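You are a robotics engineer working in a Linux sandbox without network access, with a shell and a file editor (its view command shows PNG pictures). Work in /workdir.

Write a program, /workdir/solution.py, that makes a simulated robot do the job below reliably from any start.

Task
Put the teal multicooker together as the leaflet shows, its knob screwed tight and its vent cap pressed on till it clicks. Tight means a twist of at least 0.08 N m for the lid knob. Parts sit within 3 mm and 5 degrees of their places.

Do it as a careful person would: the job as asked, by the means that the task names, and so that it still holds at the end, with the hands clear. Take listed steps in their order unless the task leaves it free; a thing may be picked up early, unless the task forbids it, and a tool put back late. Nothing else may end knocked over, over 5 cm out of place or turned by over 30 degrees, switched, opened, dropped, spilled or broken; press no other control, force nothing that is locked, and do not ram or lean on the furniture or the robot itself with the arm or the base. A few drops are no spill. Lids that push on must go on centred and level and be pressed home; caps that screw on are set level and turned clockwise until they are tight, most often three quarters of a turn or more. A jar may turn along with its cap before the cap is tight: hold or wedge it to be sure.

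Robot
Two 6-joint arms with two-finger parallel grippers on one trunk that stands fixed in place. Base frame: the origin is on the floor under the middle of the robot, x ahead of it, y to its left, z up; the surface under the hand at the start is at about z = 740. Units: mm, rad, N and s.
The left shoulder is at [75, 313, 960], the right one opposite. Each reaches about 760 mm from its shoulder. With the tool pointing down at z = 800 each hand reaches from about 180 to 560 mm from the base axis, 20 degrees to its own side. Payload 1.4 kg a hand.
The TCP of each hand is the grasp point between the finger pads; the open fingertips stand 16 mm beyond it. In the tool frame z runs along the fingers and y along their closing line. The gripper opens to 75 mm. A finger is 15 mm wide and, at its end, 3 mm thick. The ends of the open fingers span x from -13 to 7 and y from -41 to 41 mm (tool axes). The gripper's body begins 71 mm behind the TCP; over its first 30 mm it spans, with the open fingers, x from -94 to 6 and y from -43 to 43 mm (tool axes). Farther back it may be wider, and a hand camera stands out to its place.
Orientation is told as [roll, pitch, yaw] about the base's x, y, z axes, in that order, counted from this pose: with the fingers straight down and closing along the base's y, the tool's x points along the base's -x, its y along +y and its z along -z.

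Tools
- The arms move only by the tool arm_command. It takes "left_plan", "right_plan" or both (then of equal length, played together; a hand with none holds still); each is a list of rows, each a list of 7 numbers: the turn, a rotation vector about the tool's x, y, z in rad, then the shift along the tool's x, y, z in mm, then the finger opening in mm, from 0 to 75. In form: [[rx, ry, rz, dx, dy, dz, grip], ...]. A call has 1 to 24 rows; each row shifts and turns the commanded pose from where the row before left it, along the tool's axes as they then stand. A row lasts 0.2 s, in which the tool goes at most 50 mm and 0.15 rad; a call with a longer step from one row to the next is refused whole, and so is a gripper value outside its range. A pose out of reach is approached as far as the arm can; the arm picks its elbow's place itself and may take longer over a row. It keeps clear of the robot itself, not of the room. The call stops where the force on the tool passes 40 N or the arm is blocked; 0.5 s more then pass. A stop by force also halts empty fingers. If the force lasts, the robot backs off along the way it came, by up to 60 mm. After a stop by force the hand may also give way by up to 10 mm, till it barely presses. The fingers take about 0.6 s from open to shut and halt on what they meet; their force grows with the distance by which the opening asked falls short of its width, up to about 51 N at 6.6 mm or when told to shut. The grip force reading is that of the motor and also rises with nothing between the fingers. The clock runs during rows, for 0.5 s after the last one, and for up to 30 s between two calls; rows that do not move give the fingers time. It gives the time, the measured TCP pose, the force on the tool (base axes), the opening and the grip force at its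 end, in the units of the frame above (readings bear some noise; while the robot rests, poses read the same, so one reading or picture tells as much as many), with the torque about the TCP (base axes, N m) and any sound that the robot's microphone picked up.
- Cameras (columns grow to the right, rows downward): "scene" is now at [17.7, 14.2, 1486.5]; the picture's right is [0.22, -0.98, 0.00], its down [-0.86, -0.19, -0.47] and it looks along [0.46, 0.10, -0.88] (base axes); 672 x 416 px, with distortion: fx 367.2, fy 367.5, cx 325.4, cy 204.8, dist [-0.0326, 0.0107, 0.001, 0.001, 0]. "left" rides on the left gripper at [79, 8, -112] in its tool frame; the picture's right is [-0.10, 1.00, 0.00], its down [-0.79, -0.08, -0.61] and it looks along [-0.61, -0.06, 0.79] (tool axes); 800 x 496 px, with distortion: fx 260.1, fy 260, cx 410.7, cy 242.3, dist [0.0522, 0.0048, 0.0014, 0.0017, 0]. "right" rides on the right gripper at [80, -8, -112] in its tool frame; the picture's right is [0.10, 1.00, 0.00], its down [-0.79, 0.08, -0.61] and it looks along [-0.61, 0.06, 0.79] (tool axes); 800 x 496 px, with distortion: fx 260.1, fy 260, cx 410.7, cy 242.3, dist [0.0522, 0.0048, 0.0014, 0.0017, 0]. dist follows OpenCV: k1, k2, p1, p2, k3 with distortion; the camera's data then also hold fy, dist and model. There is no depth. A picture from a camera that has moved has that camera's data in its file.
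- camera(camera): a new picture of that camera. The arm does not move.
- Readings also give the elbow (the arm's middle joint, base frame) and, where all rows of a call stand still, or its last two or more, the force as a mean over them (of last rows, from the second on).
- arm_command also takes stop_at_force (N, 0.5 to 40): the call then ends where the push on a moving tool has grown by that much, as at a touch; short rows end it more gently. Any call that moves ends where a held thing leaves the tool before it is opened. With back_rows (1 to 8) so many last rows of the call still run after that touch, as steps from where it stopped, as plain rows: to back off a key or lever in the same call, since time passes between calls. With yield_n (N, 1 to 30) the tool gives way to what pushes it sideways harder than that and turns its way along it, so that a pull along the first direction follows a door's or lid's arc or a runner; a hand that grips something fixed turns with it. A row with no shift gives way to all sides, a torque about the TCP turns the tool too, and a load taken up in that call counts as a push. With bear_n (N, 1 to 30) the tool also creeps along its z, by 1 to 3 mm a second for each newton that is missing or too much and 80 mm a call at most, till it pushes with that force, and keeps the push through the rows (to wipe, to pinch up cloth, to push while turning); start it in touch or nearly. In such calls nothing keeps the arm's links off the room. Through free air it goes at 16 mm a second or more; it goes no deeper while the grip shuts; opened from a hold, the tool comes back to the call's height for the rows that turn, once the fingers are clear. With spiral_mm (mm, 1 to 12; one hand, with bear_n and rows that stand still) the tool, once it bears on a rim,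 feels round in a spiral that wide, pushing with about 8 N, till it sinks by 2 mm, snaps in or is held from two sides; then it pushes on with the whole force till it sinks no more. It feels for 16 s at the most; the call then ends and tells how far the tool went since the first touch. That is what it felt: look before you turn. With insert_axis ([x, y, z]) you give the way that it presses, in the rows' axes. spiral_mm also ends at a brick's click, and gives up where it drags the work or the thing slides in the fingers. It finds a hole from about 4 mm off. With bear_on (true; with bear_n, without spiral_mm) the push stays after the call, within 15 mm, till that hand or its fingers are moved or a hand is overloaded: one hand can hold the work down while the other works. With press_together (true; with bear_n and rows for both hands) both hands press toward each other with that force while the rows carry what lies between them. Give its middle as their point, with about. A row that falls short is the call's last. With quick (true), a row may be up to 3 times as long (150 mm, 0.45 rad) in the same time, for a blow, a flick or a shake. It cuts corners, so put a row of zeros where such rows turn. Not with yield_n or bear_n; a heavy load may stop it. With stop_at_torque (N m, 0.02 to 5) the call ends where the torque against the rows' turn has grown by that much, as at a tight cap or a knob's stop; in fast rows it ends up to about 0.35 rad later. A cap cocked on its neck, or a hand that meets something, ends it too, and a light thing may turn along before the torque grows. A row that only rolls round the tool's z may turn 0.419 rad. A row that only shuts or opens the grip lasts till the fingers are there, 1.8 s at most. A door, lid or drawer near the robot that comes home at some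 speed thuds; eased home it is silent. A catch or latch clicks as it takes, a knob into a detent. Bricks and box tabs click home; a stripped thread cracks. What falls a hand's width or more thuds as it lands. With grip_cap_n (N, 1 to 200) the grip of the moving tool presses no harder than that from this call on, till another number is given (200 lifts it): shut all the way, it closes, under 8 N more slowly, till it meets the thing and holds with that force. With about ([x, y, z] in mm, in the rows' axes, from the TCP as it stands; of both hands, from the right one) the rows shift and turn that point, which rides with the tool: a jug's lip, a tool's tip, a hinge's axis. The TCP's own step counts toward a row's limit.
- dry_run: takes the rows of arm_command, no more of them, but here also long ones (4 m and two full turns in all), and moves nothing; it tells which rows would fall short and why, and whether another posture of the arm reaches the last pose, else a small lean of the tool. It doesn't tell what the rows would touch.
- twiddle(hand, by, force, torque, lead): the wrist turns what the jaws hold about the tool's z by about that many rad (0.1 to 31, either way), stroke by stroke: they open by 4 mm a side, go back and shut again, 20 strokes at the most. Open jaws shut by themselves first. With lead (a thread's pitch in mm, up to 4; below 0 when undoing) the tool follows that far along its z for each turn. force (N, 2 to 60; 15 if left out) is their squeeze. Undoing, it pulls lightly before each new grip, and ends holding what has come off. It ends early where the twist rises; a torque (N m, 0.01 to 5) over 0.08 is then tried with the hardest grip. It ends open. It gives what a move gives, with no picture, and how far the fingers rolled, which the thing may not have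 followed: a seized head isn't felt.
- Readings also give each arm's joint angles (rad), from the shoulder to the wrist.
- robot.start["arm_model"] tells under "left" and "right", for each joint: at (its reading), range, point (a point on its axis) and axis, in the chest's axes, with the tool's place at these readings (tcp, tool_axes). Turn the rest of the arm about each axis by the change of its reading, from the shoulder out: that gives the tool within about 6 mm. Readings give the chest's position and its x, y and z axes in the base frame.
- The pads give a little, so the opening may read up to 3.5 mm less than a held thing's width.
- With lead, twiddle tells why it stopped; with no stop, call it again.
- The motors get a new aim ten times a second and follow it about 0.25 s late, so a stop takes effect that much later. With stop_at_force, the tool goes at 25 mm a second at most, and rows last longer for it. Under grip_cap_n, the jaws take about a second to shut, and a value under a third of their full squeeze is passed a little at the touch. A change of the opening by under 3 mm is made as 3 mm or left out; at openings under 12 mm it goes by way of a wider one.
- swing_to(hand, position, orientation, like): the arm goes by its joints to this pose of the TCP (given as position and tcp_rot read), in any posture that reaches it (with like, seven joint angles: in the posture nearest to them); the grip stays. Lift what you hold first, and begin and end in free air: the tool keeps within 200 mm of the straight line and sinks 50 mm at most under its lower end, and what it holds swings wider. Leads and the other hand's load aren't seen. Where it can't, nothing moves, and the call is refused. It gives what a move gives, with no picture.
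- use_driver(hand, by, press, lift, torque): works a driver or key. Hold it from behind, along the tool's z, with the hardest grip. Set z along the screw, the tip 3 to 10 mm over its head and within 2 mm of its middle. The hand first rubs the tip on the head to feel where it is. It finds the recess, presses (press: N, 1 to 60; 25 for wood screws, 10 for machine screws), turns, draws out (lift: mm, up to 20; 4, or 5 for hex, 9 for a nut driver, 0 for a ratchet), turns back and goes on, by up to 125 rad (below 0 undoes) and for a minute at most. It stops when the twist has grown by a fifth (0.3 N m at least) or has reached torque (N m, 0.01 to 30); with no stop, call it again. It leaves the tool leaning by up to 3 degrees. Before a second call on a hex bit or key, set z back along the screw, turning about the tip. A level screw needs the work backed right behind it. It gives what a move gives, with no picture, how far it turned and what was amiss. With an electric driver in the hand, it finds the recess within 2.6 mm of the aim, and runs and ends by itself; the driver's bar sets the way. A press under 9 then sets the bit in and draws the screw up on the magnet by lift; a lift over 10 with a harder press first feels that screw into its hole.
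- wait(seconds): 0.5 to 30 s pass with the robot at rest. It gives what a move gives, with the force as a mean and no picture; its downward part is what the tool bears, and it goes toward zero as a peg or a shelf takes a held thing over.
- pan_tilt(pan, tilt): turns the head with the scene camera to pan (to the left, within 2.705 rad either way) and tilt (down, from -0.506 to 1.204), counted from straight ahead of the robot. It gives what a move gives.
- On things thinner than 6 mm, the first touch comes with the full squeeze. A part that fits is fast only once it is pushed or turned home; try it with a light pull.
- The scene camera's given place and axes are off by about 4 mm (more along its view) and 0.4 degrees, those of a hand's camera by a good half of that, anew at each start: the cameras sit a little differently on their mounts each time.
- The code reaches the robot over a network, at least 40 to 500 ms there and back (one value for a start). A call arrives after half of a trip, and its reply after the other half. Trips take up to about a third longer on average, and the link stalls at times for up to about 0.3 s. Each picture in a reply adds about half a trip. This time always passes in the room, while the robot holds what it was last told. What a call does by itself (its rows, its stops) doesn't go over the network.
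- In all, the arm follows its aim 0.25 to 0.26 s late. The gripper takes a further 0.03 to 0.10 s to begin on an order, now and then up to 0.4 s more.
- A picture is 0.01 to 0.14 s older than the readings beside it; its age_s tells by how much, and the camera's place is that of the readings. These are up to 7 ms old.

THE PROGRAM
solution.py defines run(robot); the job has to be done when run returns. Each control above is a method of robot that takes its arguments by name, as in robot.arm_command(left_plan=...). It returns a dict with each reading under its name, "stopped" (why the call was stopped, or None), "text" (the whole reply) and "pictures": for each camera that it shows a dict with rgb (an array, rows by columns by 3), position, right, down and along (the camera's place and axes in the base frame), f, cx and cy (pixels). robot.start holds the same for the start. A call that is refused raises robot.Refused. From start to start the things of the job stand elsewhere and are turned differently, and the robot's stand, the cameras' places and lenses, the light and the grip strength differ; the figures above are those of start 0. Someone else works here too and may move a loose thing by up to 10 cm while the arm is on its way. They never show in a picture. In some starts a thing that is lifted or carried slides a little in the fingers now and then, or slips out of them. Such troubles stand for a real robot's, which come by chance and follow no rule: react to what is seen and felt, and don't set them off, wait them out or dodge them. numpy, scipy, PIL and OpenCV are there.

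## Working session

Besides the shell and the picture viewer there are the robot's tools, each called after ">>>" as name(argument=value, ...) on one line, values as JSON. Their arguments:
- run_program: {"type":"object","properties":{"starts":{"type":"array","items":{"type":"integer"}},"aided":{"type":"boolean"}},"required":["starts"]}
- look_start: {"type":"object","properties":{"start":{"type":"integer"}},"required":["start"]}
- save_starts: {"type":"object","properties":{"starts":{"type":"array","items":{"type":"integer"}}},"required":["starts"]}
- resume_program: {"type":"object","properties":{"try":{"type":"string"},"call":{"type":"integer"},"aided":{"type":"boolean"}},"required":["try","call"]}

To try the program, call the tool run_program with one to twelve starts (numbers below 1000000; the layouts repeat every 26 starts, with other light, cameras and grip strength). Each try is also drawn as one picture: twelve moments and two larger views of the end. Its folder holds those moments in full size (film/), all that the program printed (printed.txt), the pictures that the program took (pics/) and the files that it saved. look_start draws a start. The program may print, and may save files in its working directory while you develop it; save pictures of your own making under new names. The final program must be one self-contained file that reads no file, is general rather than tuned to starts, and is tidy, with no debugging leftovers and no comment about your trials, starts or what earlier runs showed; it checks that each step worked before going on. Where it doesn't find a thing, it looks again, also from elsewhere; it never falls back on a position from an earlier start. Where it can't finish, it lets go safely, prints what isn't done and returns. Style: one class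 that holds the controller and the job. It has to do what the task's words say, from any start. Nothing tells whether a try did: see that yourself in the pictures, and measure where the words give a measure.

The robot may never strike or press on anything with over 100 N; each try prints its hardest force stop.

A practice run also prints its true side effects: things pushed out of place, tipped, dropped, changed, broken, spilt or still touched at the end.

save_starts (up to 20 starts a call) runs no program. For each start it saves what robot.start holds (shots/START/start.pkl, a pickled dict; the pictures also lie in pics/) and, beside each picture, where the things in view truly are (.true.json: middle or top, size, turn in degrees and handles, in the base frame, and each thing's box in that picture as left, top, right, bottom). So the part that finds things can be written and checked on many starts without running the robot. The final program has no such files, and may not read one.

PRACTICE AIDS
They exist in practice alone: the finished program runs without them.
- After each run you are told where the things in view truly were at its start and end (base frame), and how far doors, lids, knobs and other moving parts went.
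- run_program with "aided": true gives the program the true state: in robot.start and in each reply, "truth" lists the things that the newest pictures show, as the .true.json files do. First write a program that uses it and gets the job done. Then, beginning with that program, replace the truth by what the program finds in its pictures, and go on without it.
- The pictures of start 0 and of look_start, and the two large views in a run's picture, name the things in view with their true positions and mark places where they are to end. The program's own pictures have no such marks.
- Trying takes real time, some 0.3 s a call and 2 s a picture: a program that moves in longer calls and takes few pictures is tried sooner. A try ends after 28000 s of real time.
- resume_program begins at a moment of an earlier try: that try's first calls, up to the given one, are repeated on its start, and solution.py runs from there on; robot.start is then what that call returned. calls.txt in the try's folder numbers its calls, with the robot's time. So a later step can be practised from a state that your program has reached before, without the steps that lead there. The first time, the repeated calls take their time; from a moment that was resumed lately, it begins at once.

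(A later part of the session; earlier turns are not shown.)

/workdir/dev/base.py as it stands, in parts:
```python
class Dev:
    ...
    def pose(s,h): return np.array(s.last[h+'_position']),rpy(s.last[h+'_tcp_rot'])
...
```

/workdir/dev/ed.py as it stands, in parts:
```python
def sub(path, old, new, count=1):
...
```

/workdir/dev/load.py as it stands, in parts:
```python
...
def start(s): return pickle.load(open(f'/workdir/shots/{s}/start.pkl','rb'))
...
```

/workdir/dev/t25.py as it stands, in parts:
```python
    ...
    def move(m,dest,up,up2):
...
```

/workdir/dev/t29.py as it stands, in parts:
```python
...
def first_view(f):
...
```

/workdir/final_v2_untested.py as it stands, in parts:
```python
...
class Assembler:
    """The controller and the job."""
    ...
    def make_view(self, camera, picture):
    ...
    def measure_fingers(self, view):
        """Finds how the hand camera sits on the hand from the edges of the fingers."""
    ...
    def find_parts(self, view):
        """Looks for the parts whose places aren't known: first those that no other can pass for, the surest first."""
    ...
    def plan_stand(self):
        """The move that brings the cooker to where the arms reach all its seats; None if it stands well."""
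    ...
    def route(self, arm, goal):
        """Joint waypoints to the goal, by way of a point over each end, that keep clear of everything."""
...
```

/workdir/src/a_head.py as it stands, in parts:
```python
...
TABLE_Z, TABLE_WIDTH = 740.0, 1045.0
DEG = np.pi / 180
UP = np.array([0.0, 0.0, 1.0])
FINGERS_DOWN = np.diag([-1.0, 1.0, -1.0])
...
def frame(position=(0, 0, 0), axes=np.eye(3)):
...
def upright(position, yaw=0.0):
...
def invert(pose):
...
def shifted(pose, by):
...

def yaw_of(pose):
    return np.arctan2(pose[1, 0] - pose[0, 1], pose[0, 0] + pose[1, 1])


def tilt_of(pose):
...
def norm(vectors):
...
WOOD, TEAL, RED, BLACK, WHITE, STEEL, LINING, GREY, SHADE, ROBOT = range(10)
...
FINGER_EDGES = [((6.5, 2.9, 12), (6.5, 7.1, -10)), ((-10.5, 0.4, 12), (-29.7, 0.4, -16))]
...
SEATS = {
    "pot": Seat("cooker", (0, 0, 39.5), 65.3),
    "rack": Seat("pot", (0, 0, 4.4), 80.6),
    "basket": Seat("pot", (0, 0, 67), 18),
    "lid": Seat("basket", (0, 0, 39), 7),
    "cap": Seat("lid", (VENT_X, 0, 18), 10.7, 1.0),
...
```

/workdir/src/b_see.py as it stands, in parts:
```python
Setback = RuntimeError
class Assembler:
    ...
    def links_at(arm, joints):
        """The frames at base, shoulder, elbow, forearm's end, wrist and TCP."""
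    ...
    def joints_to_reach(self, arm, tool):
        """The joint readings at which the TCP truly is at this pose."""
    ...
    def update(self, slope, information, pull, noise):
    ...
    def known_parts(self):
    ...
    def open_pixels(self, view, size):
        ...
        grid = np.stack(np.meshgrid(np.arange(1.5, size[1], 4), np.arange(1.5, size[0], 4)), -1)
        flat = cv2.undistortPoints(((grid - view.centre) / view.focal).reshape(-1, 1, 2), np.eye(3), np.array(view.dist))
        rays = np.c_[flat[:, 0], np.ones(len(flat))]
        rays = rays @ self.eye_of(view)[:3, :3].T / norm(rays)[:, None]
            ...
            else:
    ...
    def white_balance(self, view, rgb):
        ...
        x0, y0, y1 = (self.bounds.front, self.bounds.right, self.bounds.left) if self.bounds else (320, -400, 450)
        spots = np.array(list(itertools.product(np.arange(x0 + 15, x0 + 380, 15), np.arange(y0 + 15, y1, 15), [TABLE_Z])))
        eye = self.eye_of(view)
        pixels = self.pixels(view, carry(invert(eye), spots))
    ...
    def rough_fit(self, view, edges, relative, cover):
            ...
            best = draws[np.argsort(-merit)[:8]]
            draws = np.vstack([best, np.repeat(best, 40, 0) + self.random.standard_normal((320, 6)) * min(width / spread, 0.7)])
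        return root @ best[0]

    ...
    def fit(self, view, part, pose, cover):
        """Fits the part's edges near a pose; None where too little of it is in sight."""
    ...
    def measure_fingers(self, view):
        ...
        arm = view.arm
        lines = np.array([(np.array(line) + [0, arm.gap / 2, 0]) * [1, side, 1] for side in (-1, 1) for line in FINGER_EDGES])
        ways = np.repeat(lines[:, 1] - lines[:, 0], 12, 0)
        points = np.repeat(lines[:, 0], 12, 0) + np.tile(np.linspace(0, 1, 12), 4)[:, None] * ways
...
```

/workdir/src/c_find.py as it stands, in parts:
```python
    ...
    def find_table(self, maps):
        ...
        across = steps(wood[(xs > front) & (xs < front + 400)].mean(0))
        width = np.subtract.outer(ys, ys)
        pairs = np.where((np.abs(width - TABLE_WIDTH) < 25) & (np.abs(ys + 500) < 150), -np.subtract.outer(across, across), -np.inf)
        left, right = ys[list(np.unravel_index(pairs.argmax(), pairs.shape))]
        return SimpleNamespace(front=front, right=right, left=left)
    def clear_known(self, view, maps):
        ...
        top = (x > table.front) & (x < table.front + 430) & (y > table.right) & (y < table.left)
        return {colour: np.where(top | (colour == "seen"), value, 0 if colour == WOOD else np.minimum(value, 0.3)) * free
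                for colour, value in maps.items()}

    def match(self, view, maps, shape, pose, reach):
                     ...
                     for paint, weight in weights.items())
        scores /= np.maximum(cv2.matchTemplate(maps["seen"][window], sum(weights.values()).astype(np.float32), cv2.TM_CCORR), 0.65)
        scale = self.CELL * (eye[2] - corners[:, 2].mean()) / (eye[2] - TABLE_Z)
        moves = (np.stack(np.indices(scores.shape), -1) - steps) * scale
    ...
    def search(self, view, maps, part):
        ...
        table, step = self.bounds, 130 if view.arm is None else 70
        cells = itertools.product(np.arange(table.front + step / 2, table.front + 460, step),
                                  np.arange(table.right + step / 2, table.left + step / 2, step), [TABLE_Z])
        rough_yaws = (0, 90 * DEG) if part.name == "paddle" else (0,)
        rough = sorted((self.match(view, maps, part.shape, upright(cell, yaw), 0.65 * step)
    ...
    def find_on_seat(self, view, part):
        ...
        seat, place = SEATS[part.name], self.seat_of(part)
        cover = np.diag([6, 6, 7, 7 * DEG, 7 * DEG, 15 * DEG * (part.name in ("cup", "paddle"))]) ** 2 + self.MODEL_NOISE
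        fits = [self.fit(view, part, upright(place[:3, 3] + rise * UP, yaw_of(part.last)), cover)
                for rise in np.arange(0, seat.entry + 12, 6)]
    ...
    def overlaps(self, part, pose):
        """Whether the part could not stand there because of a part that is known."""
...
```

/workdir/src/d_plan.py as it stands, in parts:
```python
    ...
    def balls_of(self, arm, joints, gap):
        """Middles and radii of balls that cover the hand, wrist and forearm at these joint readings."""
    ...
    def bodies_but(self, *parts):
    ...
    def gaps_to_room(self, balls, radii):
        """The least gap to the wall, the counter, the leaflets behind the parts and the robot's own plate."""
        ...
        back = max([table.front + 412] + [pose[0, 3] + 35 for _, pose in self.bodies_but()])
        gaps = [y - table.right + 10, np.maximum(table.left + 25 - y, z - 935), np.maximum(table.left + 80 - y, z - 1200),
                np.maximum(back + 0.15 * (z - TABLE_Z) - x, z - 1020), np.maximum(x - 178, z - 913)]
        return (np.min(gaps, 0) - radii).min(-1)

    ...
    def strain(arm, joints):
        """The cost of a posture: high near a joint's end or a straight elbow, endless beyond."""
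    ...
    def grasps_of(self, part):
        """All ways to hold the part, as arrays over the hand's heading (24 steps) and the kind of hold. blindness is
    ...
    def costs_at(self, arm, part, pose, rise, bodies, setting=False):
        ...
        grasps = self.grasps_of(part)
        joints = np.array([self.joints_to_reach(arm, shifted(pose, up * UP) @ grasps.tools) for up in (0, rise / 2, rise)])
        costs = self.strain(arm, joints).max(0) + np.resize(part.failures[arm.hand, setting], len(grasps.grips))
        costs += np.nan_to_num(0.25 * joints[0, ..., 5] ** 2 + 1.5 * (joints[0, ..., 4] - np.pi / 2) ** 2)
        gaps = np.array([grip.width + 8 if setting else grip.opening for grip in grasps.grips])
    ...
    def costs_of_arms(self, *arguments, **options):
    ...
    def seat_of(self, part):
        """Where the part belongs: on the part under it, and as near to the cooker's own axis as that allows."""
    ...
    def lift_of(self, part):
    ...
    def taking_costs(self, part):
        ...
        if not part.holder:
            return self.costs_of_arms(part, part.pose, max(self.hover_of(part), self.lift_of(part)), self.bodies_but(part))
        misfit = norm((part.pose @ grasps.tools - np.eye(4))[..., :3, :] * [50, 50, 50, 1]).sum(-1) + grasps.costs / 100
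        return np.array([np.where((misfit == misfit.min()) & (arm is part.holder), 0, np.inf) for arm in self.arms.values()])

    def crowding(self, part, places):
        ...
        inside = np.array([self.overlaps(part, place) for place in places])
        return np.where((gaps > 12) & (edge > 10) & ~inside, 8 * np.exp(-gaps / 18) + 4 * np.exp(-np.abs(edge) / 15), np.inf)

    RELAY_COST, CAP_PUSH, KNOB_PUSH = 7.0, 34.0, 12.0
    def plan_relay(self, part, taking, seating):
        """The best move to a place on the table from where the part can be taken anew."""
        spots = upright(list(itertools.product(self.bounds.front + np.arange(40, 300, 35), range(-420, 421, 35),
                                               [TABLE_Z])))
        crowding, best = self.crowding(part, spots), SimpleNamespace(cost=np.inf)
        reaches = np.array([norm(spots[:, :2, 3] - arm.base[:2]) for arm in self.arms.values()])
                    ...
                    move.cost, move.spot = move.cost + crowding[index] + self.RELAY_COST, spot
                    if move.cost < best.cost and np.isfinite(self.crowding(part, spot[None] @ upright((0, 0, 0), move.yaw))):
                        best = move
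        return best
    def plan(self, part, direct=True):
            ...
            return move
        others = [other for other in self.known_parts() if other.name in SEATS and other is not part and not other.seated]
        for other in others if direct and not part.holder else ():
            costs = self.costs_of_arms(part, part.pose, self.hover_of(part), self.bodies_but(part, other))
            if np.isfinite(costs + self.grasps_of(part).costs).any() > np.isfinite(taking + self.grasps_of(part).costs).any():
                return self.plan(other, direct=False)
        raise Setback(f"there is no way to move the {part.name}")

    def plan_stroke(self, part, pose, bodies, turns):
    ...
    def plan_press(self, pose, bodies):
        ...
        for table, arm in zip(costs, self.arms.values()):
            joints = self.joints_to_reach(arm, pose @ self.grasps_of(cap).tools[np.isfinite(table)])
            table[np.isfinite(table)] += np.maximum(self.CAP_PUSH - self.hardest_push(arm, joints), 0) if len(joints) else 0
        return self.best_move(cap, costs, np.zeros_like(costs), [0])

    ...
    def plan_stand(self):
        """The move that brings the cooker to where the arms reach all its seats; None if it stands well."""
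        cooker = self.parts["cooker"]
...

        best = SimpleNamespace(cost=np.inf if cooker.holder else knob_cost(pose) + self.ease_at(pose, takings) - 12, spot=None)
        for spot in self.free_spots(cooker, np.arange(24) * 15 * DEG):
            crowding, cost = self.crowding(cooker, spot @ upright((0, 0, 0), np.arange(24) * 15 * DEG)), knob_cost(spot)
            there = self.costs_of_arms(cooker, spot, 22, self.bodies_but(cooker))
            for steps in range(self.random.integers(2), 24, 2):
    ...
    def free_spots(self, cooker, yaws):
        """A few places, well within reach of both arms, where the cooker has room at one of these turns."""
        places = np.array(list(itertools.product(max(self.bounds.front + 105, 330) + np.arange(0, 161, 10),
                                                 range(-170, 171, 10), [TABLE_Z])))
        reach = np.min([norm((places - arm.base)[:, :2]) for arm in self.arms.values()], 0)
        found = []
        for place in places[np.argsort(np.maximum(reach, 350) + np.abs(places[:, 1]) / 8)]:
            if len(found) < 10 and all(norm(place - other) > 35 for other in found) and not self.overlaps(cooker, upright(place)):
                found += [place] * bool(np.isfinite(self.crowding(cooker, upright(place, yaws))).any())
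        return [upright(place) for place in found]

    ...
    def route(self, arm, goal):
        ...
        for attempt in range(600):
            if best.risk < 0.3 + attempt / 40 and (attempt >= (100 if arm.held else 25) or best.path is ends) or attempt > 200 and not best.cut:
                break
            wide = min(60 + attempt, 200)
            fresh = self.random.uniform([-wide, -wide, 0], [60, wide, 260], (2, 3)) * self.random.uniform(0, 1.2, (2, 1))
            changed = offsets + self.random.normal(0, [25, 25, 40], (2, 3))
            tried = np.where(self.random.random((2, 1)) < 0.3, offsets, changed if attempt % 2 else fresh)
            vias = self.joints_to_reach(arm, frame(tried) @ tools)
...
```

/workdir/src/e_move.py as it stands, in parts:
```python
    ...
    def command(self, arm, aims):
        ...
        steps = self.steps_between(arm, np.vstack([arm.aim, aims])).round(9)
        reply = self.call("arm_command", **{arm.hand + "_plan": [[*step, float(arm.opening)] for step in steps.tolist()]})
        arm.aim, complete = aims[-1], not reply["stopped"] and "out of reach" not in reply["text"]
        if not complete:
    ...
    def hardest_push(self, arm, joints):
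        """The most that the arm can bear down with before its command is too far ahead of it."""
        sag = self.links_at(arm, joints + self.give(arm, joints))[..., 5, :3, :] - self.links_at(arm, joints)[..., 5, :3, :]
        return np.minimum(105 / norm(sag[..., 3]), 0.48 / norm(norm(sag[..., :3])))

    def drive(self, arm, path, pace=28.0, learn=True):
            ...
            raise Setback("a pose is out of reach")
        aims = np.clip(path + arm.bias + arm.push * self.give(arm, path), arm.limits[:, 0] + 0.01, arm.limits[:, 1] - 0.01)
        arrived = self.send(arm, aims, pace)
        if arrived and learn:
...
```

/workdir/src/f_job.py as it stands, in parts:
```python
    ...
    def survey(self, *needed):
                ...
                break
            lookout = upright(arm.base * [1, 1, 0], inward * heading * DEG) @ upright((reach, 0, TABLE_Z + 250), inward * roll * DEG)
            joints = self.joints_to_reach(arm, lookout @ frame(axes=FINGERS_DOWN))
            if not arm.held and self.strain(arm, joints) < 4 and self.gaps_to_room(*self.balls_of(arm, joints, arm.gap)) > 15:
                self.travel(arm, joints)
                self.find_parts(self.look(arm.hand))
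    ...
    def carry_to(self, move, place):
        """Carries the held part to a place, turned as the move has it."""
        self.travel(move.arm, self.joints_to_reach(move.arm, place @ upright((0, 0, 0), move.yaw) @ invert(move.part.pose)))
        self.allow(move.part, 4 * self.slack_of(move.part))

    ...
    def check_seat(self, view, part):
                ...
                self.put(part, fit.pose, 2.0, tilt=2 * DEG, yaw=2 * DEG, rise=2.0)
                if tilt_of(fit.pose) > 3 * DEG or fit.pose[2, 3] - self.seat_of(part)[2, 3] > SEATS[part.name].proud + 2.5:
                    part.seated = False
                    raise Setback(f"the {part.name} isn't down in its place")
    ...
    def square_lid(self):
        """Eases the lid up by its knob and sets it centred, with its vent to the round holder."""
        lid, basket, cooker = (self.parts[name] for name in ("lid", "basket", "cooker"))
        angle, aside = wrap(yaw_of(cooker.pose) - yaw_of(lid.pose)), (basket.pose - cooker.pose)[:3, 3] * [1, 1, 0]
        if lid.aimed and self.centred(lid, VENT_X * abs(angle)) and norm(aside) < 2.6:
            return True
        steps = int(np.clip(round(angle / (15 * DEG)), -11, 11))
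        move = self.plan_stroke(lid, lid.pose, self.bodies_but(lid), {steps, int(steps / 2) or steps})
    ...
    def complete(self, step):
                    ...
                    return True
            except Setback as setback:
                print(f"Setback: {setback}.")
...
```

```bash
cd /workdir; cp -r src dev/src_038; cat > /tmp/e2.py <<'EOF'
exec(open('/workdir/dev/ed.py').read())
B,C,D,E,F='b_see.py','c_find.py','d_plan.py','e_move.py','f_job.py'
sub(B,"""        flat = cv2.undistortPoints(((grid - view.centre) / view.focal).reshape(-1, 1, 2), np.eye(3), np.array(view.dist))
""","""        bent = ((grid - view.centre) / view.focal).reshape(-1, 1, 2)
        flat = cv2.undistortPoints(bent, np.eye(3), np.array(view.dist))
""")
sub(B,"""        spots = np.array(list(itertools.product(np.arange(x0 + 15, x0 + 380, 15), np.arange(y0 + 15, y1, 15), [TABLE_Z])))
""","""        spots = table_grid(np.arange(x0 + 15, x0 + 380, 15), np.arange(y0 + 15, y1, 15))
""")
sub('a_head.py',"""def yaw_of(pose):""",'''def table_grid(xs, ys):
    return np.array(list(itertools.product(xs, ys, [TABLE_Z])))


def yaw_of(pose):''')
sub(B,"""            draws = np.vstack([best, np.repeat(best, 40, 0) + self.random.standard_normal((320, 6)) * min(width / spread, 0.7)])
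""","""            scatter = self.random.standard_normal((320, 6)) * min(width / spread, 0.7)
            draws = np.vstack([best, np.repeat(best, 40, 0) + scatter])
""")
sub(B,"""        lines = np.array([(np.array(line) + [0, arm.gap / 2, 0]) * [1, side, 1] for side in (-1, 1) for line in FINGER_EDGES])
""","""        lines = np.vstack([np.add(FINGER_EDGES, [0, arm.gap / 2, 0]) * [1, side, 1] for side in (-1, 1)])
""")
sub(C,"""        width = np.subtract.outer(ys, ys)
        pairs = np.where((np.abs(width - TABLE_WIDTH) < 25) & (np.abs(ys + 500) < 150), -np.subtract.outer(across, across), -np.inf)
""","""        likely = (np.abs(np.subtract.outer(ys, ys) - TABLE_WIDTH) < 25) & (np.abs(ys + 500) < 150)
        pairs = np.where(likely, -np.subtract.outer(across, across), -np.inf)
""")
sub(C,"""        return {colour: np.where(top | (colour == "seen"), value, 0 if colour == WOOD else np.minimum(value, 0.3)) * free
                for colour, value in maps.items()}
""","""        around = {colour: np.minimum(value, 0.3) for colour, value in maps.items()}
        around.update({WOOD: 0, "seen": maps["seen"]})
        return {colour: np.where(top, value, around[colour]) * free for colour, value in maps.items()}
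""")
sub(C,"""        scores /= np.maximum(cv2.matchTemplate(maps["seen"][window], sum(weights.values()).astype(np.float32), cv2.TM_CCORR), 0.65)
""","""        seen = cv2.matchTemplate(maps["seen"][window], sum(weights.values()).astype(np.float32), cv2.TM_CCORR)
        scores /= np.maximum(seen, 0.65)
""")
sub(C,"""        cells = itertools.product(np.arange(table.front + step / 2, table.front + 460, step),
                                  np.arange(table.right + step / 2, table.left + step / 2, step), [TABLE_Z])
""","""        cells = table_grid(np.arange(table.front + step / 2, table.front + 460, step),
                           np.arange(table.right + step / 2, table.left + step / 2, step))
""")
sub(C,"""        cover = np.diag([6, 6, 7, 7 * DEG, 7 * DEG, 15 * DEG * (part.name in ("cup", "paddle"))]) ** 2 + self.MODEL_NOISE
""","""        turned = 15 * DEG * (part.name in ("cup", "paddle"))
        cover = np.diag([6, 6, 7, 7 * DEG, 7 * DEG, turned]) ** 2 + self.MODEL_NOISE
""")
sub(D,"""        gaps = [y - table.right + 10, np.maximum(table.left + 25 - y, z - 935), np.maximum(table.left + 80 - y, z - 1200),
""","""        gaps = [y - table.right + 10,
                np.maximum(table.left + 25 - y, z - 935), np.maximum(table.left + 80 - y, z - 1200),
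""")
sub(D,"""        joints = np.array([self.joints_to_reach(arm, shifted(pose, up * UP) @ grasps.tools) for up in (0, rise / 2, rise)])
""","""        joints = np.array([self.joints_to_reach(arm, shifted(pose, up * UP) @ grasps.tools)
                           for up in (0, rise / 2, rise)])
""")
sub(D,"""            return self.costs_of_arms(part, part.pose, max(self.hover_of(part), self.lift_of(part)), self.bodies_but(part))
""","""            rise = max(self.hover_of(part), self.lift_of(part))
            return self.costs_of_arms(part, part.pose, rise, self.bodies_but(part))
""")
sub(D,"""        return np.array([np.where((misfit == misfit.min()) & (arm is part.holder), 0, np.inf) for arm in self.arms.values()])
""","""        present = misfit == misfit.min()
        return np.array([np.where(present & (arm is part.holder), 0, np.inf) for arm in self.arms.values()])
""")
sub(D,"""        return np.where((gaps > 12) & (edge > 10) & ~inside, 8 * np.exp(-gaps / 18) + 4 * np.exp(-np.abs(edge) / 15), np.inf)
""","""        costs = 8 * np.exp(-gaps / 18) + 4 * np.exp(-np.abs(edge) / 15)
        return np.where((gaps > 12) & (edge > 10) & ~inside, costs, np.inf)
""")
sub(D,"""        spots = upright(list(itertools.product(self.bounds.front + np.arange(40, 300, 35), range(-420, 421, 35),
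                                               [TABLE_Z])))
""","""        spots = upright(table_grid(self.bounds.front + np.arange(40, 300, 35), range(-420, 421, 35)))
""")
sub(D,"""                    if move.cost < best.cost and np.isfinite(self.crowding(part, spot[None] @ upright((0, 0, 0), move.yaw))):
""","""                    turned = spot[None] @ upright((0, 0, 0), move.yaw)
                    if move.cost < best.cost and np.isfinite(self.crowding(part, turned)):
""")
sub(D,"""        others = [other for other in self.known_parts() if other.name in SEATS and other is not part and not other.seated]
        for other in others if direct and not part.holder else ():
            costs = self.costs_of_arms(part, part.pose, self.hover_of(part), self.bodies_but(part, other))
            if np.isfinite(costs + self.grasps_of(part).costs).any() > np.isfinite(taking + self.grasps_of(part).costs).any():
                return self.plan(other, direct=False)
        raise Setback(f"there is no way to move the {part.name}")
""",'''        if direct and not part.holder and not np.isfinite(taking + self.grasps_of(part).costs).any():
            return self.plan_clearing(part)
        raise Setback(f"there is no way to move the {part.name}")

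    def plan_clearing(self, part):
        """The move that takes away a neighbour which keeps the hands from the part."""
        for other in self.known_parts():
            if other.name in SEATS and other is not part and not other.seated:
                costs = self.costs_of_arms(part, part.pose, self.hover_of(part), self.bodies_but(part, other))
                if np.isfinite(costs + self.grasps_of(part).costs).any():
                    return self.plan(other, direct=False)
        raise Setback(f"no hand reaches the {part.name}")
''')
sub(D,"""            joints = self.joints_to_reach(arm, pose @ self.grasps_of(cap).tools[np.isfinite(table)])
            table[np.isfinite(table)] += np.maximum(self.CAP_PUSH - self.hardest_push(arm, joints), 0) if len(joints) else 0
""","""            able = np.isfinite(table)
            if able.any():
                joints = self.joints_to_reach(arm, pose @ self.grasps_of(cap).tools[able])
                table[able] += np.maximum(self.CAP_PUSH - self.hardest_push(arm, joints), 0)
""")
sub(D,'''all its seats; None if it stands well."""''','''all its seats; no spot if it stands well."""''')
sub(D,"""        best = SimpleNamespace(cost=np.inf if cooker.holder else knob_cost(pose) + self.ease_at(pose, takings) - 12, spot=None)
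        for spot in self.free_spots(cooker, np.arange(24) * 15 * DEG):
            crowding, cost = self.crowding(cooker, spot @ upright((0, 0, 0), np.arange(24) * 15 * DEG)), knob_cost(spot)
""","""        staying = np.inf if cooker.holder else knob_cost(pose) + self.ease_at(pose, takings) - 12
        best, yaws = SimpleNamespace(cost=staying, spot=None), np.arange(24) * 15 * DEG
        for spot in self.free_spots(cooker, yaws):
            crowding, cost = self.crowding(cooker, spot @ upright((0, 0, 0), yaws)), knob_cost(spot)
""")
sub(D,"""        places = np.array(list(itertools.product(max(self.bounds.front + 105, 330) + np.arange(0, 161, 10),
                                                 range(-170, 171, 10), [TABLE_Z])))
""","""        places = table_grid(max(self.bounds.front + 105, 330) + np.arange(0, 161, 10), range(-170, 171, 10))
""")
sub(D,"""            if len(found) < 10 and all(norm(place - other) > 35 for other in found) and not self.overlaps(cooker, upright(place)):
                found += [place] * bool(np.isfinite(self.crowding(cooker, upright(place, yaws))).any())
""","""            wanted = len(found) < 10 and all(norm(place - other) > 35 for other in found)
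            if wanted and not self.overlaps(cooker, upright(place)):
                if np.isfinite(self.crowding(cooker, upright(place, yaws))).any():
                    found.append(place)
""")
sub(D,"""            if best.risk < 0.3 + attempt / 40 and (attempt >= (100 if arm.held else 25) or best.path is ends) or attempt > 200 and not best.cut:
""","""            searched = attempt >= (100 if arm.held else 25) or best.path is ends
            if searched and best.risk < 0.3 + attempt / 40 or attempt > 200 and not best.cut:
""")
sub(D,"""            fresh = self.random.uniform([-wide, -wide, 0], [60, wide, 260], (2, 3)) * self.random.uniform(0, 1.2, (2, 1))
""","""            fresh = self.random.uniform([-wide, -wide, 0], [60, wide, 260], (2, 3))
            fresh *= self.random.uniform(0, 1.2, (2, 1))
""")
sub(E,"""        reply = self.call("arm_command", **{arm.hand + "_plan": [[*step, float(arm.opening)] for step in steps.tolist()]})
""","""        rows = [[*step, float(arm.opening)] for step in steps.tolist()]
        reply = self.call("arm_command", **{arm.hand + "_plan": rows})
""")
sub(E,"""        sag = self.links_at(arm, joints + self.give(arm, joints))[..., 5, :3, :] - self.links_at(arm, joints)[..., 5, :3, :]
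""","""        sag = (self.links_at(arm, joints + self.give(arm, joints)) - self.links_at(arm, joints))[..., 5, :3, :]
""")
sub(E,"""        aims = np.clip(path + arm.bias + arm.push * self.give(arm, path), arm.limits[:, 0] + 0.01, arm.limits[:, 1] - 0.01)
""","""        aims = np.clip(path + arm.bias + arm.push * self.give(arm, path), *(arm.limits + [0.01, -0.01]).T)
""")
sub(F,"""            lookout = upright(arm.base * [1, 1, 0], inward * heading * DEG) @ upright((reach, 0, TABLE_Z + 250), inward * roll * DEG)
            joints = self.joints_to_reach(arm, lookout @ frame(axes=FINGERS_DOWN))
            if not arm.held and self.strain(arm, joints) < 4 and self.gaps_to_room(*self.balls_of(arm, joints, arm.gap)) > 15:
""","""            lookout = upright((reach, 0, TABLE_Z + 250), inward * roll * DEG) @ frame(axes=FINGERS_DOWN)
            joints = self.joints_to_reach(arm, upright(arm.base * [1, 1, 0], inward * heading * DEG) @ lookout)
            easy = not arm.held and self.strain(arm, joints) < 4
            if easy and self.gaps_to_room(*self.balls_of(arm, joints, arm.gap)) > 15:
""")
sub(F,"""        self.travel(move.arm, self.joints_to_reach(move.arm, place @ upright((0, 0, 0), move.yaw) @ invert(move.part.pose)))
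""","""        tool = place @ upright((0, 0, 0), move.yaw) @ invert(move.part.pose)
        self.travel(move.arm, self.joints_to_reach(move.arm, tool))
""")
sub(F,"""                if tilt_of(fit.pose) > 3 * DEG or fit.pose[2, 3] - self.seat_of(part)[2, 3] > SEATS[part.name].proud + 2.5:
""","""                height = fit.pose[2, 3] - self.seat_of(part)[2, 3]
                if tilt_of(fit.pose) > 3 * DEG or height > SEATS[part.name].proud + 2.5:
""")
sub(F,"""        lid, basket, cooker = (self.parts[name] for name in ("lid", "basket", "cooker"))
""","""        lid, basket, cooker = (self.parts[name] for name in ("lid", "basket", "cooker"))
        if not lid.seated:
            self.install(lid)
            return False
""")
sub(F,"except Setback as setback:","except (Setback, ValueError) as setback:")
EOF
python3 /tmp/e2.py && awk 'length>120 {print FILENAME":"FNR": "length}' src/*.py; ./mk.sh dev/rec.py dev/dbg.py dev/p10.py; cat dev/t29.py | head -30
```

```text
2085 solution.py
"""finder on the first survey picture of run folders: every candidate with score and share"""
exec(open('/workdir/dev/load.py').read())
def first_view(f):
    log=pickle.load(open(f+'/log.pkl','rb'))
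    i=next(i for i,(n,k,r) in enumerate(log) if n=='camera' and k['camera']=='scene')
    A=Assembler(SimpleNamespace(start=log[0][2]))
    for arm in A.arms.values(): A.take_readings(arm,log[i-1][2])
    pic=log[i][2]['pictures']['scene']; pic['rgb']=cv2.imread(sorted(glob.glob(f+'/pics/*_scene.png'))[1])[:,:,::-1].copy()
    T={NAMES[t['name']]:t for t in log[i][2].get('truth',[]) if t['name'] in NAMES}
    return A,A.make_view('scene',pic),T
if __name__=='__main__':
  for f in sys.argv[1:]:
    A,v,T=first_view(f); maps=A.plan_view(v); A.bounds=A.find_table(maps); free=A.clear_known(v,maps)
    o=os.path.basename(f)[4:]
    for n in ('rack','basket','lid'):
        p=A.parts[n]; cover=np.diag([5,5,0,0,0,8*DEG*bool(p.period)])**2+A.MODEL_NOISE; o+=' | '+n
        for score,pose in A.search(v,free,p):
            fit=A.fit(v,p,pose,cover); who=min(T,key=lambda k:norm(pose[:2,3]-T[k]['centre'][:2])) if T else '?'
            if T and norm(pose[:2,3]-T[who]['centre'][:2])>60: who='none'
            o+=' %s:%.2f/%.2f'%(who[:3].upper() if who==n else who[:3],score,fit.share if fit else 0)
    print(o,flush=True)
```

```bash
cd /workdir; cat > /tmp/t.py <<'EOF'
__name__='x'
exec(open('/workdir/dev/t29.py').read())
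for f in ['runs/038_start160','runs/038_start185']:
    A,v,T=first_view(f); A.find_parts(v)
    print({n:(None if p.pose is None else round(float(norm(p.pose[:2,3]-T[n]['centre'][:2])),1)) for n,p in A.parts.items() if n in T})
    m=A.plan_stand(); print(m.cost, None if m.spot is None else m.spot[:3,3])
    for n in ('pot','lid'):
        m=A.plan(A.parts[n]); print(n,m.cost,m.spot is None)
    m=A.plan(A.parts['cup'],direct=False); print(m.cost,m.spot[:3,3])
    arm=A.arms['left']; print(A.route(arm,A.joints_to_reach(arm,frame((350,200,900),FINGERS_DOWN))))
    log=pickle.load(open(f+'/log.pkl','rb')); pic=log[0][2]['pictures']['left']; pic['rgb']=cv2.imread(f+'/pics/000_left.png')[:,:,::-1].copy()
    A=Assembler(SimpleNamespace(start=log[0][2])); print(A.measure_fingers(A.make_view('left',pic)))
EOF
python3 /tmp/t.py
```

```text
{'cooker': 6.7, 'pot': 6.7, 'rack': 6.4, 'basket': 7.6, 'lid': 5.4, 'cap': 5.8, 'knob': 7.5, 'cup': 8.5, 'paddle': 9.8}
18.70466745104089 [370. 140. 740.]
pot 1.986703577825582 True
lid 1.3000780898770878 True
10.141526538588867 [375.  35. 740.]
[[0.3 0.3 1.8 1.1 1.6 0.3]]
0.5933591408856811
{'cooker': 1.1, 'pot': 3.5, 'rack': 2.3, 'basket': 3.4, 'lid': 1.2, 'cap': 2.9, 'knob': 2.0, 'cup': 2.0, 'paddle': 5.2}
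20.269249335799564 [412.5  50.  740. ]
pot 2.9932598545205273 True
lid 3.29662868789196 True
9.244621791097124 [452.5 175.  740. ]
[[0.3 0.3 1.8 1.1 1.6 0.3]]
0.512431603404095
```

```bash
cd /workdir; ls runs/038_start160/pics | head -8; cat > /tmp/t.py <<'EOF'
import glob,pickle
for d in ('dev/src_038','src'):
    g={}; exec(''.join(open(f).read() for f in sorted(glob.glob('/workdir/%s/[a-y]_*.py'%d))),g)
    for s in (0,3,4):
        st=pickle.load(open(f'/workdir/shots/{s}/start.pkl','rb')); A=g['Assembler'](g['SimpleNamespace'](start=st))
        print(d,s,[round(A.measure_fingers(A.make_view(h,st['pictures'][h])),3) for h in ('left','right')])
EOF
python3 /tmp/t.py
```

```text
000_left.json
000_left.png
000_right.json
000_right.png
000_scene.json
000_scene.png
005_scene.json
005_scene.png
dev/src_038 0 [np.float64(0.771), np.float64(0.989)]
dev/src_038 3 [np.float64(0.66), np.float64(0.953)]
dev/src_038 4 [np.float64(0.681), np.float64(0.971)]
src 0 [np.float64(0.771), np.float64(0.989)]
src 3 [np.float64(0.66), np.float64(0.953)]
src 4 [np.float64(0.681), np.float64(0.971)]
```

>>> run_program(starts=[209,221,222,223,224,225,227,228,229,230,231,233], aided=true)

```text
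start 209: the program ran to its end; ended at 994 s after 530 calls; force stops 0; side effects: none; picture: runs/039_start209/film.png
truly, at the start (base frame, mm): mini multicooker middle [500.0, 148.0, 792.0], turned 4.0 degrees; inner pot middle [425.0, 359.0, 782.0], turned -77.0 degrees; steam rack middle [635.0, -114.0, 765.0], turned -106.0 degrees; steamer basket middle [619.0, 361.0, 763.0], turned -35.0 degrees; steel lid middle [461.0, -156.0, 763.0], turned -16.0 degrees; drip cup middle [375.0, 493.0, 766.0], turned -80.0 degrees; rice paddle middle [443.0, 542.0, 807.0], turned 55.0 degrees; vent cap middle [680.0, 1.0, 749.0], turned 158.0 degrees; lid knob middle [514.0, -349.0, 755.0], turned -16.0 degrees
truly, at the end (base frame, mm): mini multicooker middle [409.0, 162.0, 792.0], turned -61.0 degrees; inner pot middle [412.0, 163.0, 822.0], turned -115.0 degrees; steamer basket middle [412.0, 164.0, 870.0], turned -99.0 degrees; steel lid middle [411.0, 164.0, 909.0], turned -60.0 degrees; drip cup middle [362.0, 253.0, 801.0], turned -151.0 degrees; rice paddle middle [462.0, 73.0, 842.0], turned 119.0 degrees; vent cap middle [433.0, 127.0, 913.0], turned -172.0 degrees; lid knob middle [411.0, 164.0, 935.0], turned 44.0 degrees
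Setback: the knob isn't where it was.
The multicooker is together.

start 221: the program ran to its end; ended at 865 s after 552 calls; force stops 0; side effects: none; picture: runs/039_start221/film.png
truly, at the start (base frame, mm): mini multicooker middle [446.0, 135.0, 792.0], turned 22.0 degrees; inner pot middle [319.0, 357.0, 782.0], turned 98.0 degrees; steam rack middle [547.0, -131.0, 765.0], turned -97.0 degrees; steamer basket middle [554.0, 383.0, 763.0], turned -86.0 degrees; steel lid middle [375.0, -187.0, 763.0], turned -155.0 degrees; drip cup middle [272.0, 496.0, 766.0], turned 152.0 degrees; rice paddle middle [432.0, 450.0, 807.0], turned -84.0 degrees; vent cap middle [503.0, -291.0, 749.0], turned 79.0 degrees; lid knob middle [411.0, -43.0, 755.0], turned -107.0 degrees
truly, at the end (base frame, mm): mini multicooker middle [446.0, 134.0, 792.0], turned 22.0 degrees; inner pot middle [444.0, 137.0, 822.0], turned 10.0 degrees; steamer basket middle [445.0, 137.0, 870.0], turned -110.0 degrees; steel lid middle [446.0, 137.0, 909.0], turned 22.0 degrees; drip cup middle [350.0, 98.0, 801.0], turned 112.0 degrees; rice paddle middle [542.0, 175.0, 842.0], turned -159.0 degrees; vent cap middle [485.0, 153.0, 913.0], turned 116.0 degrees; lid knob middle [446.0, 137.0, 935.0], turned -86.0 degrees
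The multicooker is together.

start 222: the program ran to its end; ended at 746 s after 501 calls; force stops 0; side effects: none; picture: runs/039_start222/film.png
truly, at the start (base frame, mm): mini multicooker middle [418.0, 103.0, 792.0], turned -90.0 degrees; inner pot middle [345.0, 392.0, 782.0], turned 46.0 degrees; steam rack middle [554.0, -111.0, 765.0], turned 73.0 degrees; steamer basket middle [529.0, 336.0, 763.0], turned -97.0 degrees; steel lid middle [309.0, -158.0, 763.0], turned -8.0 degrees; drip cup middle [558.0, 505.0, 766.0], turned -98.0 degrees; rice paddle middle [492.0, 490.0, 807.0], turned 53.0 degrees; vent cap middle [286.0, -274.0, 749.0], turned 46.0 degrees; lid knob middle [424.0, -92.0, 755.0], turned 114.0 degrees; rice cooker plug middle [524.0, 770.0, 963.0], turned 90.0 degrees
truly, at the end (base frame, mm): mini multicooker middle [418.0, 103.0, 792.0], turned -90.0 degrees; inner pot middle [419.0, 103.0, 822.0], turned -31.0 degrees; steamer basket middle [420.0, 103.0, 870.0], turned -127.0 degrees; steel lid middle [420.0, 104.0, 909.0], turned -90.0 degrees; drip cup middle [420.0, 207.0, 801.0], turned 180.0 degrees; rice paddle middle [421.0, 0.0, 842.0], turned 90.0 degrees; vent cap middle [420.0, 61.0, 913.0], turned -177.0 degrees; lid knob middle [420.0, 104.0, 935.0], turned 130.0 degrees
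The multicooker is together.

start 223: the program ran to its end; ended at 992 s after 556 calls; force stops 0; side effects: none; picture: runs/039_start223/film.png
truly, at the start (base frame, mm): mini multicooker middle [365.0, 81.0, 792.0], turned 29.0 degrees; inner pot middle [331.0, 441.0, 782.0], turned -14.0 degrees; steam rack middle [424.0, -164.0, 765.0], turned -91.0 degrees; steamer basket middle [549.0, 300.0, 763.0], turned -88.0 degrees; steel lid middle [431.0, -337.0, 763.0], turned 107.0 degrees; drip cup middle [456.0, 418.0, 766.0], turned -44.0 degrees; rice paddle middle [549.0, 419.0, 807.0], turned 67.0 degrees; vent cap middle [563.0, -297.0, 749.0], turned 6.0 degrees; lid knob middle [560.0, -13.0, 755.0], turned 78.0 degrees; rice cooker plug middle [524.0, 720.0, 963.0], turned 90.0 degrees; rice cooker cord middle [604.0, 738.0, 922.0]
truly, at the end (base frame, mm): mini multicooker middle [351.0, 165.0, 792.0], turned -76.0 degrees; inner pot middle [353.0, 165.0, 822.0], turned -93.0 degrees; steamer basket middle [354.0, 166.0, 870.0], turned -78.0 degrees; steel lid middle [354.0, 166.0, 909.0], turned -77.0 degrees; drip cup middle [329.0, 266.0, 801.0], turned -76.0 degrees; rice paddle middle [380.0, 64.0, 842.0], turned 104.0 degrees; vent cap middle [364.0, 124.0, 913.0], turned 67.0 degrees; lid knob middle [354.0, 166.0, 935.0], turned 107.0 degrees
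The multicooker is together.

start 224: the program ran to its end; ended at 753 s after 501 calls; force stops 0; side effects: none; picture: runs/039_start224/film.png
truly, at the start (base frame, mm): mini multicooker middle [410.0, 86.0, 792.0], turned 2.0 degrees; inner pot middle [303.0, 286.0, 782.0], turned 104.0 degrees; steam rack middle [547.0, -178.0, 765.0], turned -80.0 degrees; steamer basket middle [497.0, 325.0, 763.0], turned -24.0 degrees; steel lid middle [379.0, -166.0, 763.0], turned -13.0 degrees; drip cup middle [519.0, 461.0, 766.0], turned -102.0 degrees; rice paddle middle [589.0, 477.0, 807.0], turned -148.0 degrees; vent cap middle [511.0, -77.0, 749.0], turned -77.0 degrees; lid knob middle [407.0, -288.0, 755.0], turned -119.0 degrees
truly, at the end (base frame, mm): mini multicooker middle [369.0, 80.0, 792.0], turned -61.0 degrees; inner pot middle [370.0, 82.0, 822.0], turned 133.0 degrees; steamer basket middle [371.0, 81.0, 870.0], turned -78.0 degrees; steel lid middle [372.0, 81.0, 909.0], turned -62.0 degrees; drip cup middle [321.0, 171.0, 801.0], turned -151.0 degrees; rice paddle middle [423.0, -10.0, 842.0], turned -61.0 degrees; vent cap middle [393.0, 43.0, 913.0], turned -46.0 degrees; lid knob middle [372.0, 81.0, 935.0], turned -74.0 degrees
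The multicooker is together.

start 225: the program ran to its end; ended at 865 s after 570 calls; force stops 0; side effects: none; picture: runs/039_start225/film.png
truly, at the start (base frame, mm): mini multicooker middle [438.0, 77.0, 792.0], turned 136.0 degrees; inner pot middle [367.0, 316.0, 782.0], turned -91.0 degrees; steam rack middle [538.0, -172.0, 765.0], turned -88.0 degrees; steamer basket middle [549.0, 347.0, 763.0], turned -125.0 degrees; steel lid middle [369.0, -274.0, 763.0], turned -167.0 degrees; drip cup middle [350.0, 515.0, 766.0], turned 151.0 degrees; rice paddle middle [286.0, 446.0, 807.0], turned -67.0 degrees; vent cap middle [410.0, -106.0, 749.0], turned -83.0 degrees; lid knob middle [509.0, -348.0, 755.0], turned -112.0 degrees
truly, at the end (base frame, mm): mini multicooker middle [334.0, 80.0, 792.0], turned 89.0 degrees; inner pot middle [333.0, 81.0, 822.0], turned -122.0 degrees; steamer basket middle [331.0, 81.0, 870.0], turned 163.0 degrees; steel lid middle [330.0, 80.0, 909.0], turned 90.0 degrees; drip cup middle [330.0, -23.0, 801.0], turned 180.0 degrees; rice paddle middle [333.0, 183.0, 842.0], turned -91.0 degrees; vent cap middle [330.0, 123.0, 913.0], turned -56.0 degrees; lid knob middle [330.0, 80.0, 935.0], turned -52.0 degrees
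Setback: the cooker isn't where it was.
Setback: the lid slipped out of the fingers.
The multicooker is together.

start 227: the program ran to its end; ended at 766 s after 517 calls; force stops 0; side effects: none; picture: runs/039_start227/film.png
truly, at the start (base frame, mm): mini multicooker middle [484.0, 159.0, 792.0], turned 10.0 degrees; inner pot middle [344.0, 375.0, 782.0], turned 4.0 degrees; steam rack middle [535.0, -144.0, 765.0], turned -104.0 degrees; steamer basket middle [543.0, 422.0, 763.0], turned 14.0 degrees; steel lid middle [363.0, -63.0, 763.0], turned -166.0 degrees; drip cup middle [560.0, 551.0, 766.0], turned 10.0 degrees; rice paddle middle [356.0, 557.0, 807.0], turned -50.0 degrees; vent cap middle [410.0, -197.0, 749.0], turned -147.0 degrees; lid knob middle [418.0, -253.0, 755.0], turned 53.0 degrees
truly, at the end (base frame, mm): mini multicooker middle [359.0, 149.0, 792.0], turned -61.0 degrees; inner pot middle [360.0, 151.0, 822.0], turned -61.0 degrees; steamer basket middle [361.0, 152.0, 870.0], turned -64.0 degrees; steel lid middle [361.0, 151.0, 909.0], turned -61.0 degrees; drip cup middle [312.0, 241.0, 801.0], turned -61.0 degrees; rice paddle middle [413.0, 60.0, 842.0], turned -62.0 degrees; vent cap middle [382.0, 114.0, 913.0], turned -133.0 degrees; lid knob middle [361.0, 151.0, 935.0], turned 113.0 degrees
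The multicooker is together.

start 228: the program ran to its end; ended at 1114 s after 566 calls; force stops 0; side effects: none; picture: runs/039_start228/film.png
truly, at the start (base frame, mm): mini multicooker middle [458.0, 130.0, 792.0], turned -165.0 degrees; inner pot middle [303.0, 395.0, 782.0], turned 166.0 degrees; steam rack middle [526.0, -85.0, 765.0], turned -81.0 degrees; steamer basket middle [540.0, 355.0, 763.0], turned -90.0 degrees; steel lid middle [367.0, -125.0, 763.0], turned 97.0 degrees; drip cup middle [423.0, 401.0, 766.0], turned 45.0 degrees; rice paddle middle [436.0, 307.0, 807.0], turned -8.0 degrees; vent cap middle [506.0, -243.0, 749.0], turned 67.0 degrees; lid knob middle [347.0, -273.0, 755.0], turned -12.0 degrees
truly, at the end (base frame, mm): mini multicooker middle [368.0, 138.0, 792.0], turned 90.0 degrees; inner pot middle [366.0, 138.0, 822.0], turned 73.0 degrees; steamer basket middle [365.0, 137.0, 870.0], turned -137.0 degrees; steel lid middle [364.0, 138.0, 909.0], turned 90.0 degrees; drip cup middle [365.0, 33.0, 801.0], turned 0.0 degrees; rice paddle middle [366.0, 241.0, 842.0], turned -90.0 degrees; vent cap middle [364.0, 181.0, 913.0], turned 140.0 degrees; lid knob middle [364.0, 138.0, 935.0], turned 91.0 degrees
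The multicooker is together.

start 229: the program ran to its end; ended at 1710 s after 749 calls; force stops 0; side effects: rc cup on the floor; picture: runs/039_start229/film.png
truly, at the start (base frame, mm): mini multicooker middle [474.0, 72.0, 792.0], turned -3.0 degrees; inner pot middle [382.0, 261.0, 782.0], turned 11.0 degrees; steam rack middle [611.0, -211.0, 765.0], turned -85.0 degrees; steamer basket middle [561.0, 304.0, 763.0], turned -88.0 degrees; steel lid middle [426.0, -199.0, 763.0], turned -55.0 degrees; drip cup middle [376.0, 453.0, 766.0], turned -157.0 degrees; rice paddle middle [495.0, 418.0, 807.0], turned -124.0 degrees; vent cap middle [561.0, -83.0, 749.0], turned 52.0 degrees; lid knob middle [503.0, -333.0, 755.0], turned -17.0 degrees
truly, at the end (base frame, mm): mini multicooker middle [367.0, 22.0, 792.0], turned -105.0 degrees; inner pot middle [370.0, 22.0, 822.0], turned -96.0 degrees; steamer basket middle [369.0, 23.0, 870.0], turned -141.0 degrees; steel lid middle [369.0, 23.0, 909.0], turned -106.0 degrees; drip cup middle [233.0, 814.0, 15.0], turned 8.0 degrees; rice paddle middle [495.0, 418.0, 807.0], turned -124.0 degrees; vent cap middle [357.0, -18.0, 913.0], turned 101.0 degrees; lid knob middle [369.0, 23.0, 935.0], turned 30.0 degrees
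Setback: the pot slipped out of the fingers.
Setback: the lid slipped out of the fingers.
Setback: the cup can't be found.
Setback: the cup can't be found.
Setback: the cup can't be found.
Setback: the cup can't be found.
Setback: no hand reaches the cup.
Setback: no hand reaches the cup.
Setback: no hand reaches the cup.
Not done: putting the cup in its place, putting the paddle in its place, checking the whole.

start 230: the program ran to its end; ended at 1003 s after 607 calls; force stops 0; side effects: none; picture: runs/039_start230/film.png
truly, at the start (base frame, mm): mini multicooker middle [457.0, 68.0, 792.0], turned -162.0 degrees; inner pot middle [365.0, 326.0, 782.0], turned -138.0 degrees; steam rack middle [536.0, -161.0, 765.0], turned -174.0 degrees; steamer basket middle [541.0, 317.0, 763.0], turned -89.0 degrees; steel lid middle [323.0, -141.0, 763.0], turned 173.0 degrees; drip cup middle [584.0, 461.0, 766.0], turned 157.0 degrees; rice paddle middle [504.0, 443.0, 807.0], turned -20.0 degrees; vent cap middle [441.0, -234.0, 749.0], turned 173.0 degrees; lid knob middle [596.0, -317.0, 755.0], turned -10.0 degrees; rice cooker cord middle [604.0, 738.0, 922.0]
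truly, at the end (base frame, mm): mini multicooker middle [366.0, 72.0, 792.0], turned -75.0 degrees; inner pot middle [368.0, 74.0, 822.0], turned 150.0 degrees; steamer basket middle [368.0, 74.0, 870.0], turned -142.0 degrees; steel lid middle [368.0, 73.0, 909.0], turned -76.0 degrees; drip cup middle [343.0, 173.0, 801.0], turned 15.0 degrees; rice paddle middle [396.0, -28.0, 842.0], turned -75.0 degrees; vent cap middle [379.0, 31.0, 913.0], turned -147.0 degrees; lid knob middle [368.0, 73.0, 935.0], turned 48.0 degrees
Setback: the cooker slipped out of the fingers.
The multicooker is together.

start 231: the program ran to its end; ended at 896 s after 559 calls; force stops 0; side effects: none; picture: runs/039_start231/film.png
truly, at the start (base frame, mm): mini multicooker middle [485.0, 71.0, 792.0], turned -177.0 degrees; inner pot middle [366.0, 361.0, 782.0], turned -91.0 degrees; steam rack middle [551.0, -214.0, 765.0], turned -4.0 degrees; steamer basket middle [547.0, 253.0, 763.0], turned -95.0 degrees; steel lid middle [358.0, -159.0, 763.0], turned 49.0 degrees; drip cup middle [569.0, 398.0, 766.0], turned 60.0 degrees; rice paddle middle [423.0, 250.0, 807.0], turned 85.0 degrees; vent cap middle [400.0, -327.0, 749.0], turned 13.0 degrees; lid knob middle [536.0, -63.0, 755.0], turned 137.0 degrees; rice cooker plug middle [524.0, 670.0, 963.0], turned 90.0 degrees; rice cooker cord middle [604.0, 688.0, 922.0]
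truly, at the end (base frame, mm): mini multicooker middle [325.0, 135.0, 792.0], turned -76.0 degrees; inner pot middle [328.0, 135.0, 822.0], turned 175.0 degrees; steamer basket middle [327.0, 136.0, 870.0], turned 171.0 degrees; steel lid middle [327.0, 136.0, 909.0], turned -76.0 degrees; drip cup middle [302.0, 236.0, 801.0], turned 14.0 degrees; rice paddle middle [354.0, 35.0, 842.0], turned 105.0 degrees; vent cap middle [337.0, 94.0, 913.0], turned 73.0 degrees; lid knob middle [327.0, 136.0, 935.0], turned 168.0 degrees
Setback: the pot isn't where it was.
The multicooker is together.

start 233: the program ran to its end; ended at 778 s after 543 calls; force stops 0; side effects: none; picture: runs/039_start233/film.png
truly, at the start (base frame, mm): mini multicooker middle [431.0, 85.0, 792.0], turned -100.0 degrees; inner pot middle [380.0, 308.0, 782.0], turned -89.0 degrees; steam rack middle [550.0, -175.0, 765.0], turned 94.0 degrees; steamer basket middle [558.0, 436.0, 763.0], turned 81.0 degrees; steel lid middle [334.0, -167.0, 763.0], turned -170.0 degrees; drip cup middle [433.0, 442.0, 766.0], turned -173.0 degrees; rice paddle middle [504.0, 317.0, 807.0], turned -48.0 degrees; vent cap middle [563.0, 170.0, 749.0], turned -2.0 degrees; lid knob middle [553.0, -273.0, 755.0], turned 87.0 degrees; rice cooker cord middle [604.0, 738.0, 922.0]
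truly, at the end (base frame, mm): mini multicooker middle [431.0, 85.0, 792.0], turned -100.0 degrees; inner pot middle [432.0, 86.0, 822.0], turned -116.0 degrees; steamer basket middle [433.0, 85.0, 870.0], turned 28.0 degrees; steel lid middle [433.0, 85.0, 909.0], turned -100.0 degrees; drip cup middle [452.0, 187.0, 801.0], turned 80.0 degrees; rice paddle middle [416.0, -18.0, 842.0], turned -100.0 degrees; vent cap middle [425.0, 43.0, 913.0], turned -12.0 degrees; lid knob middle [433.0, 85.0, 935.0], turned 138.0 degrees
Setback: the rack isn't where it was.
The multicooker is together.
```

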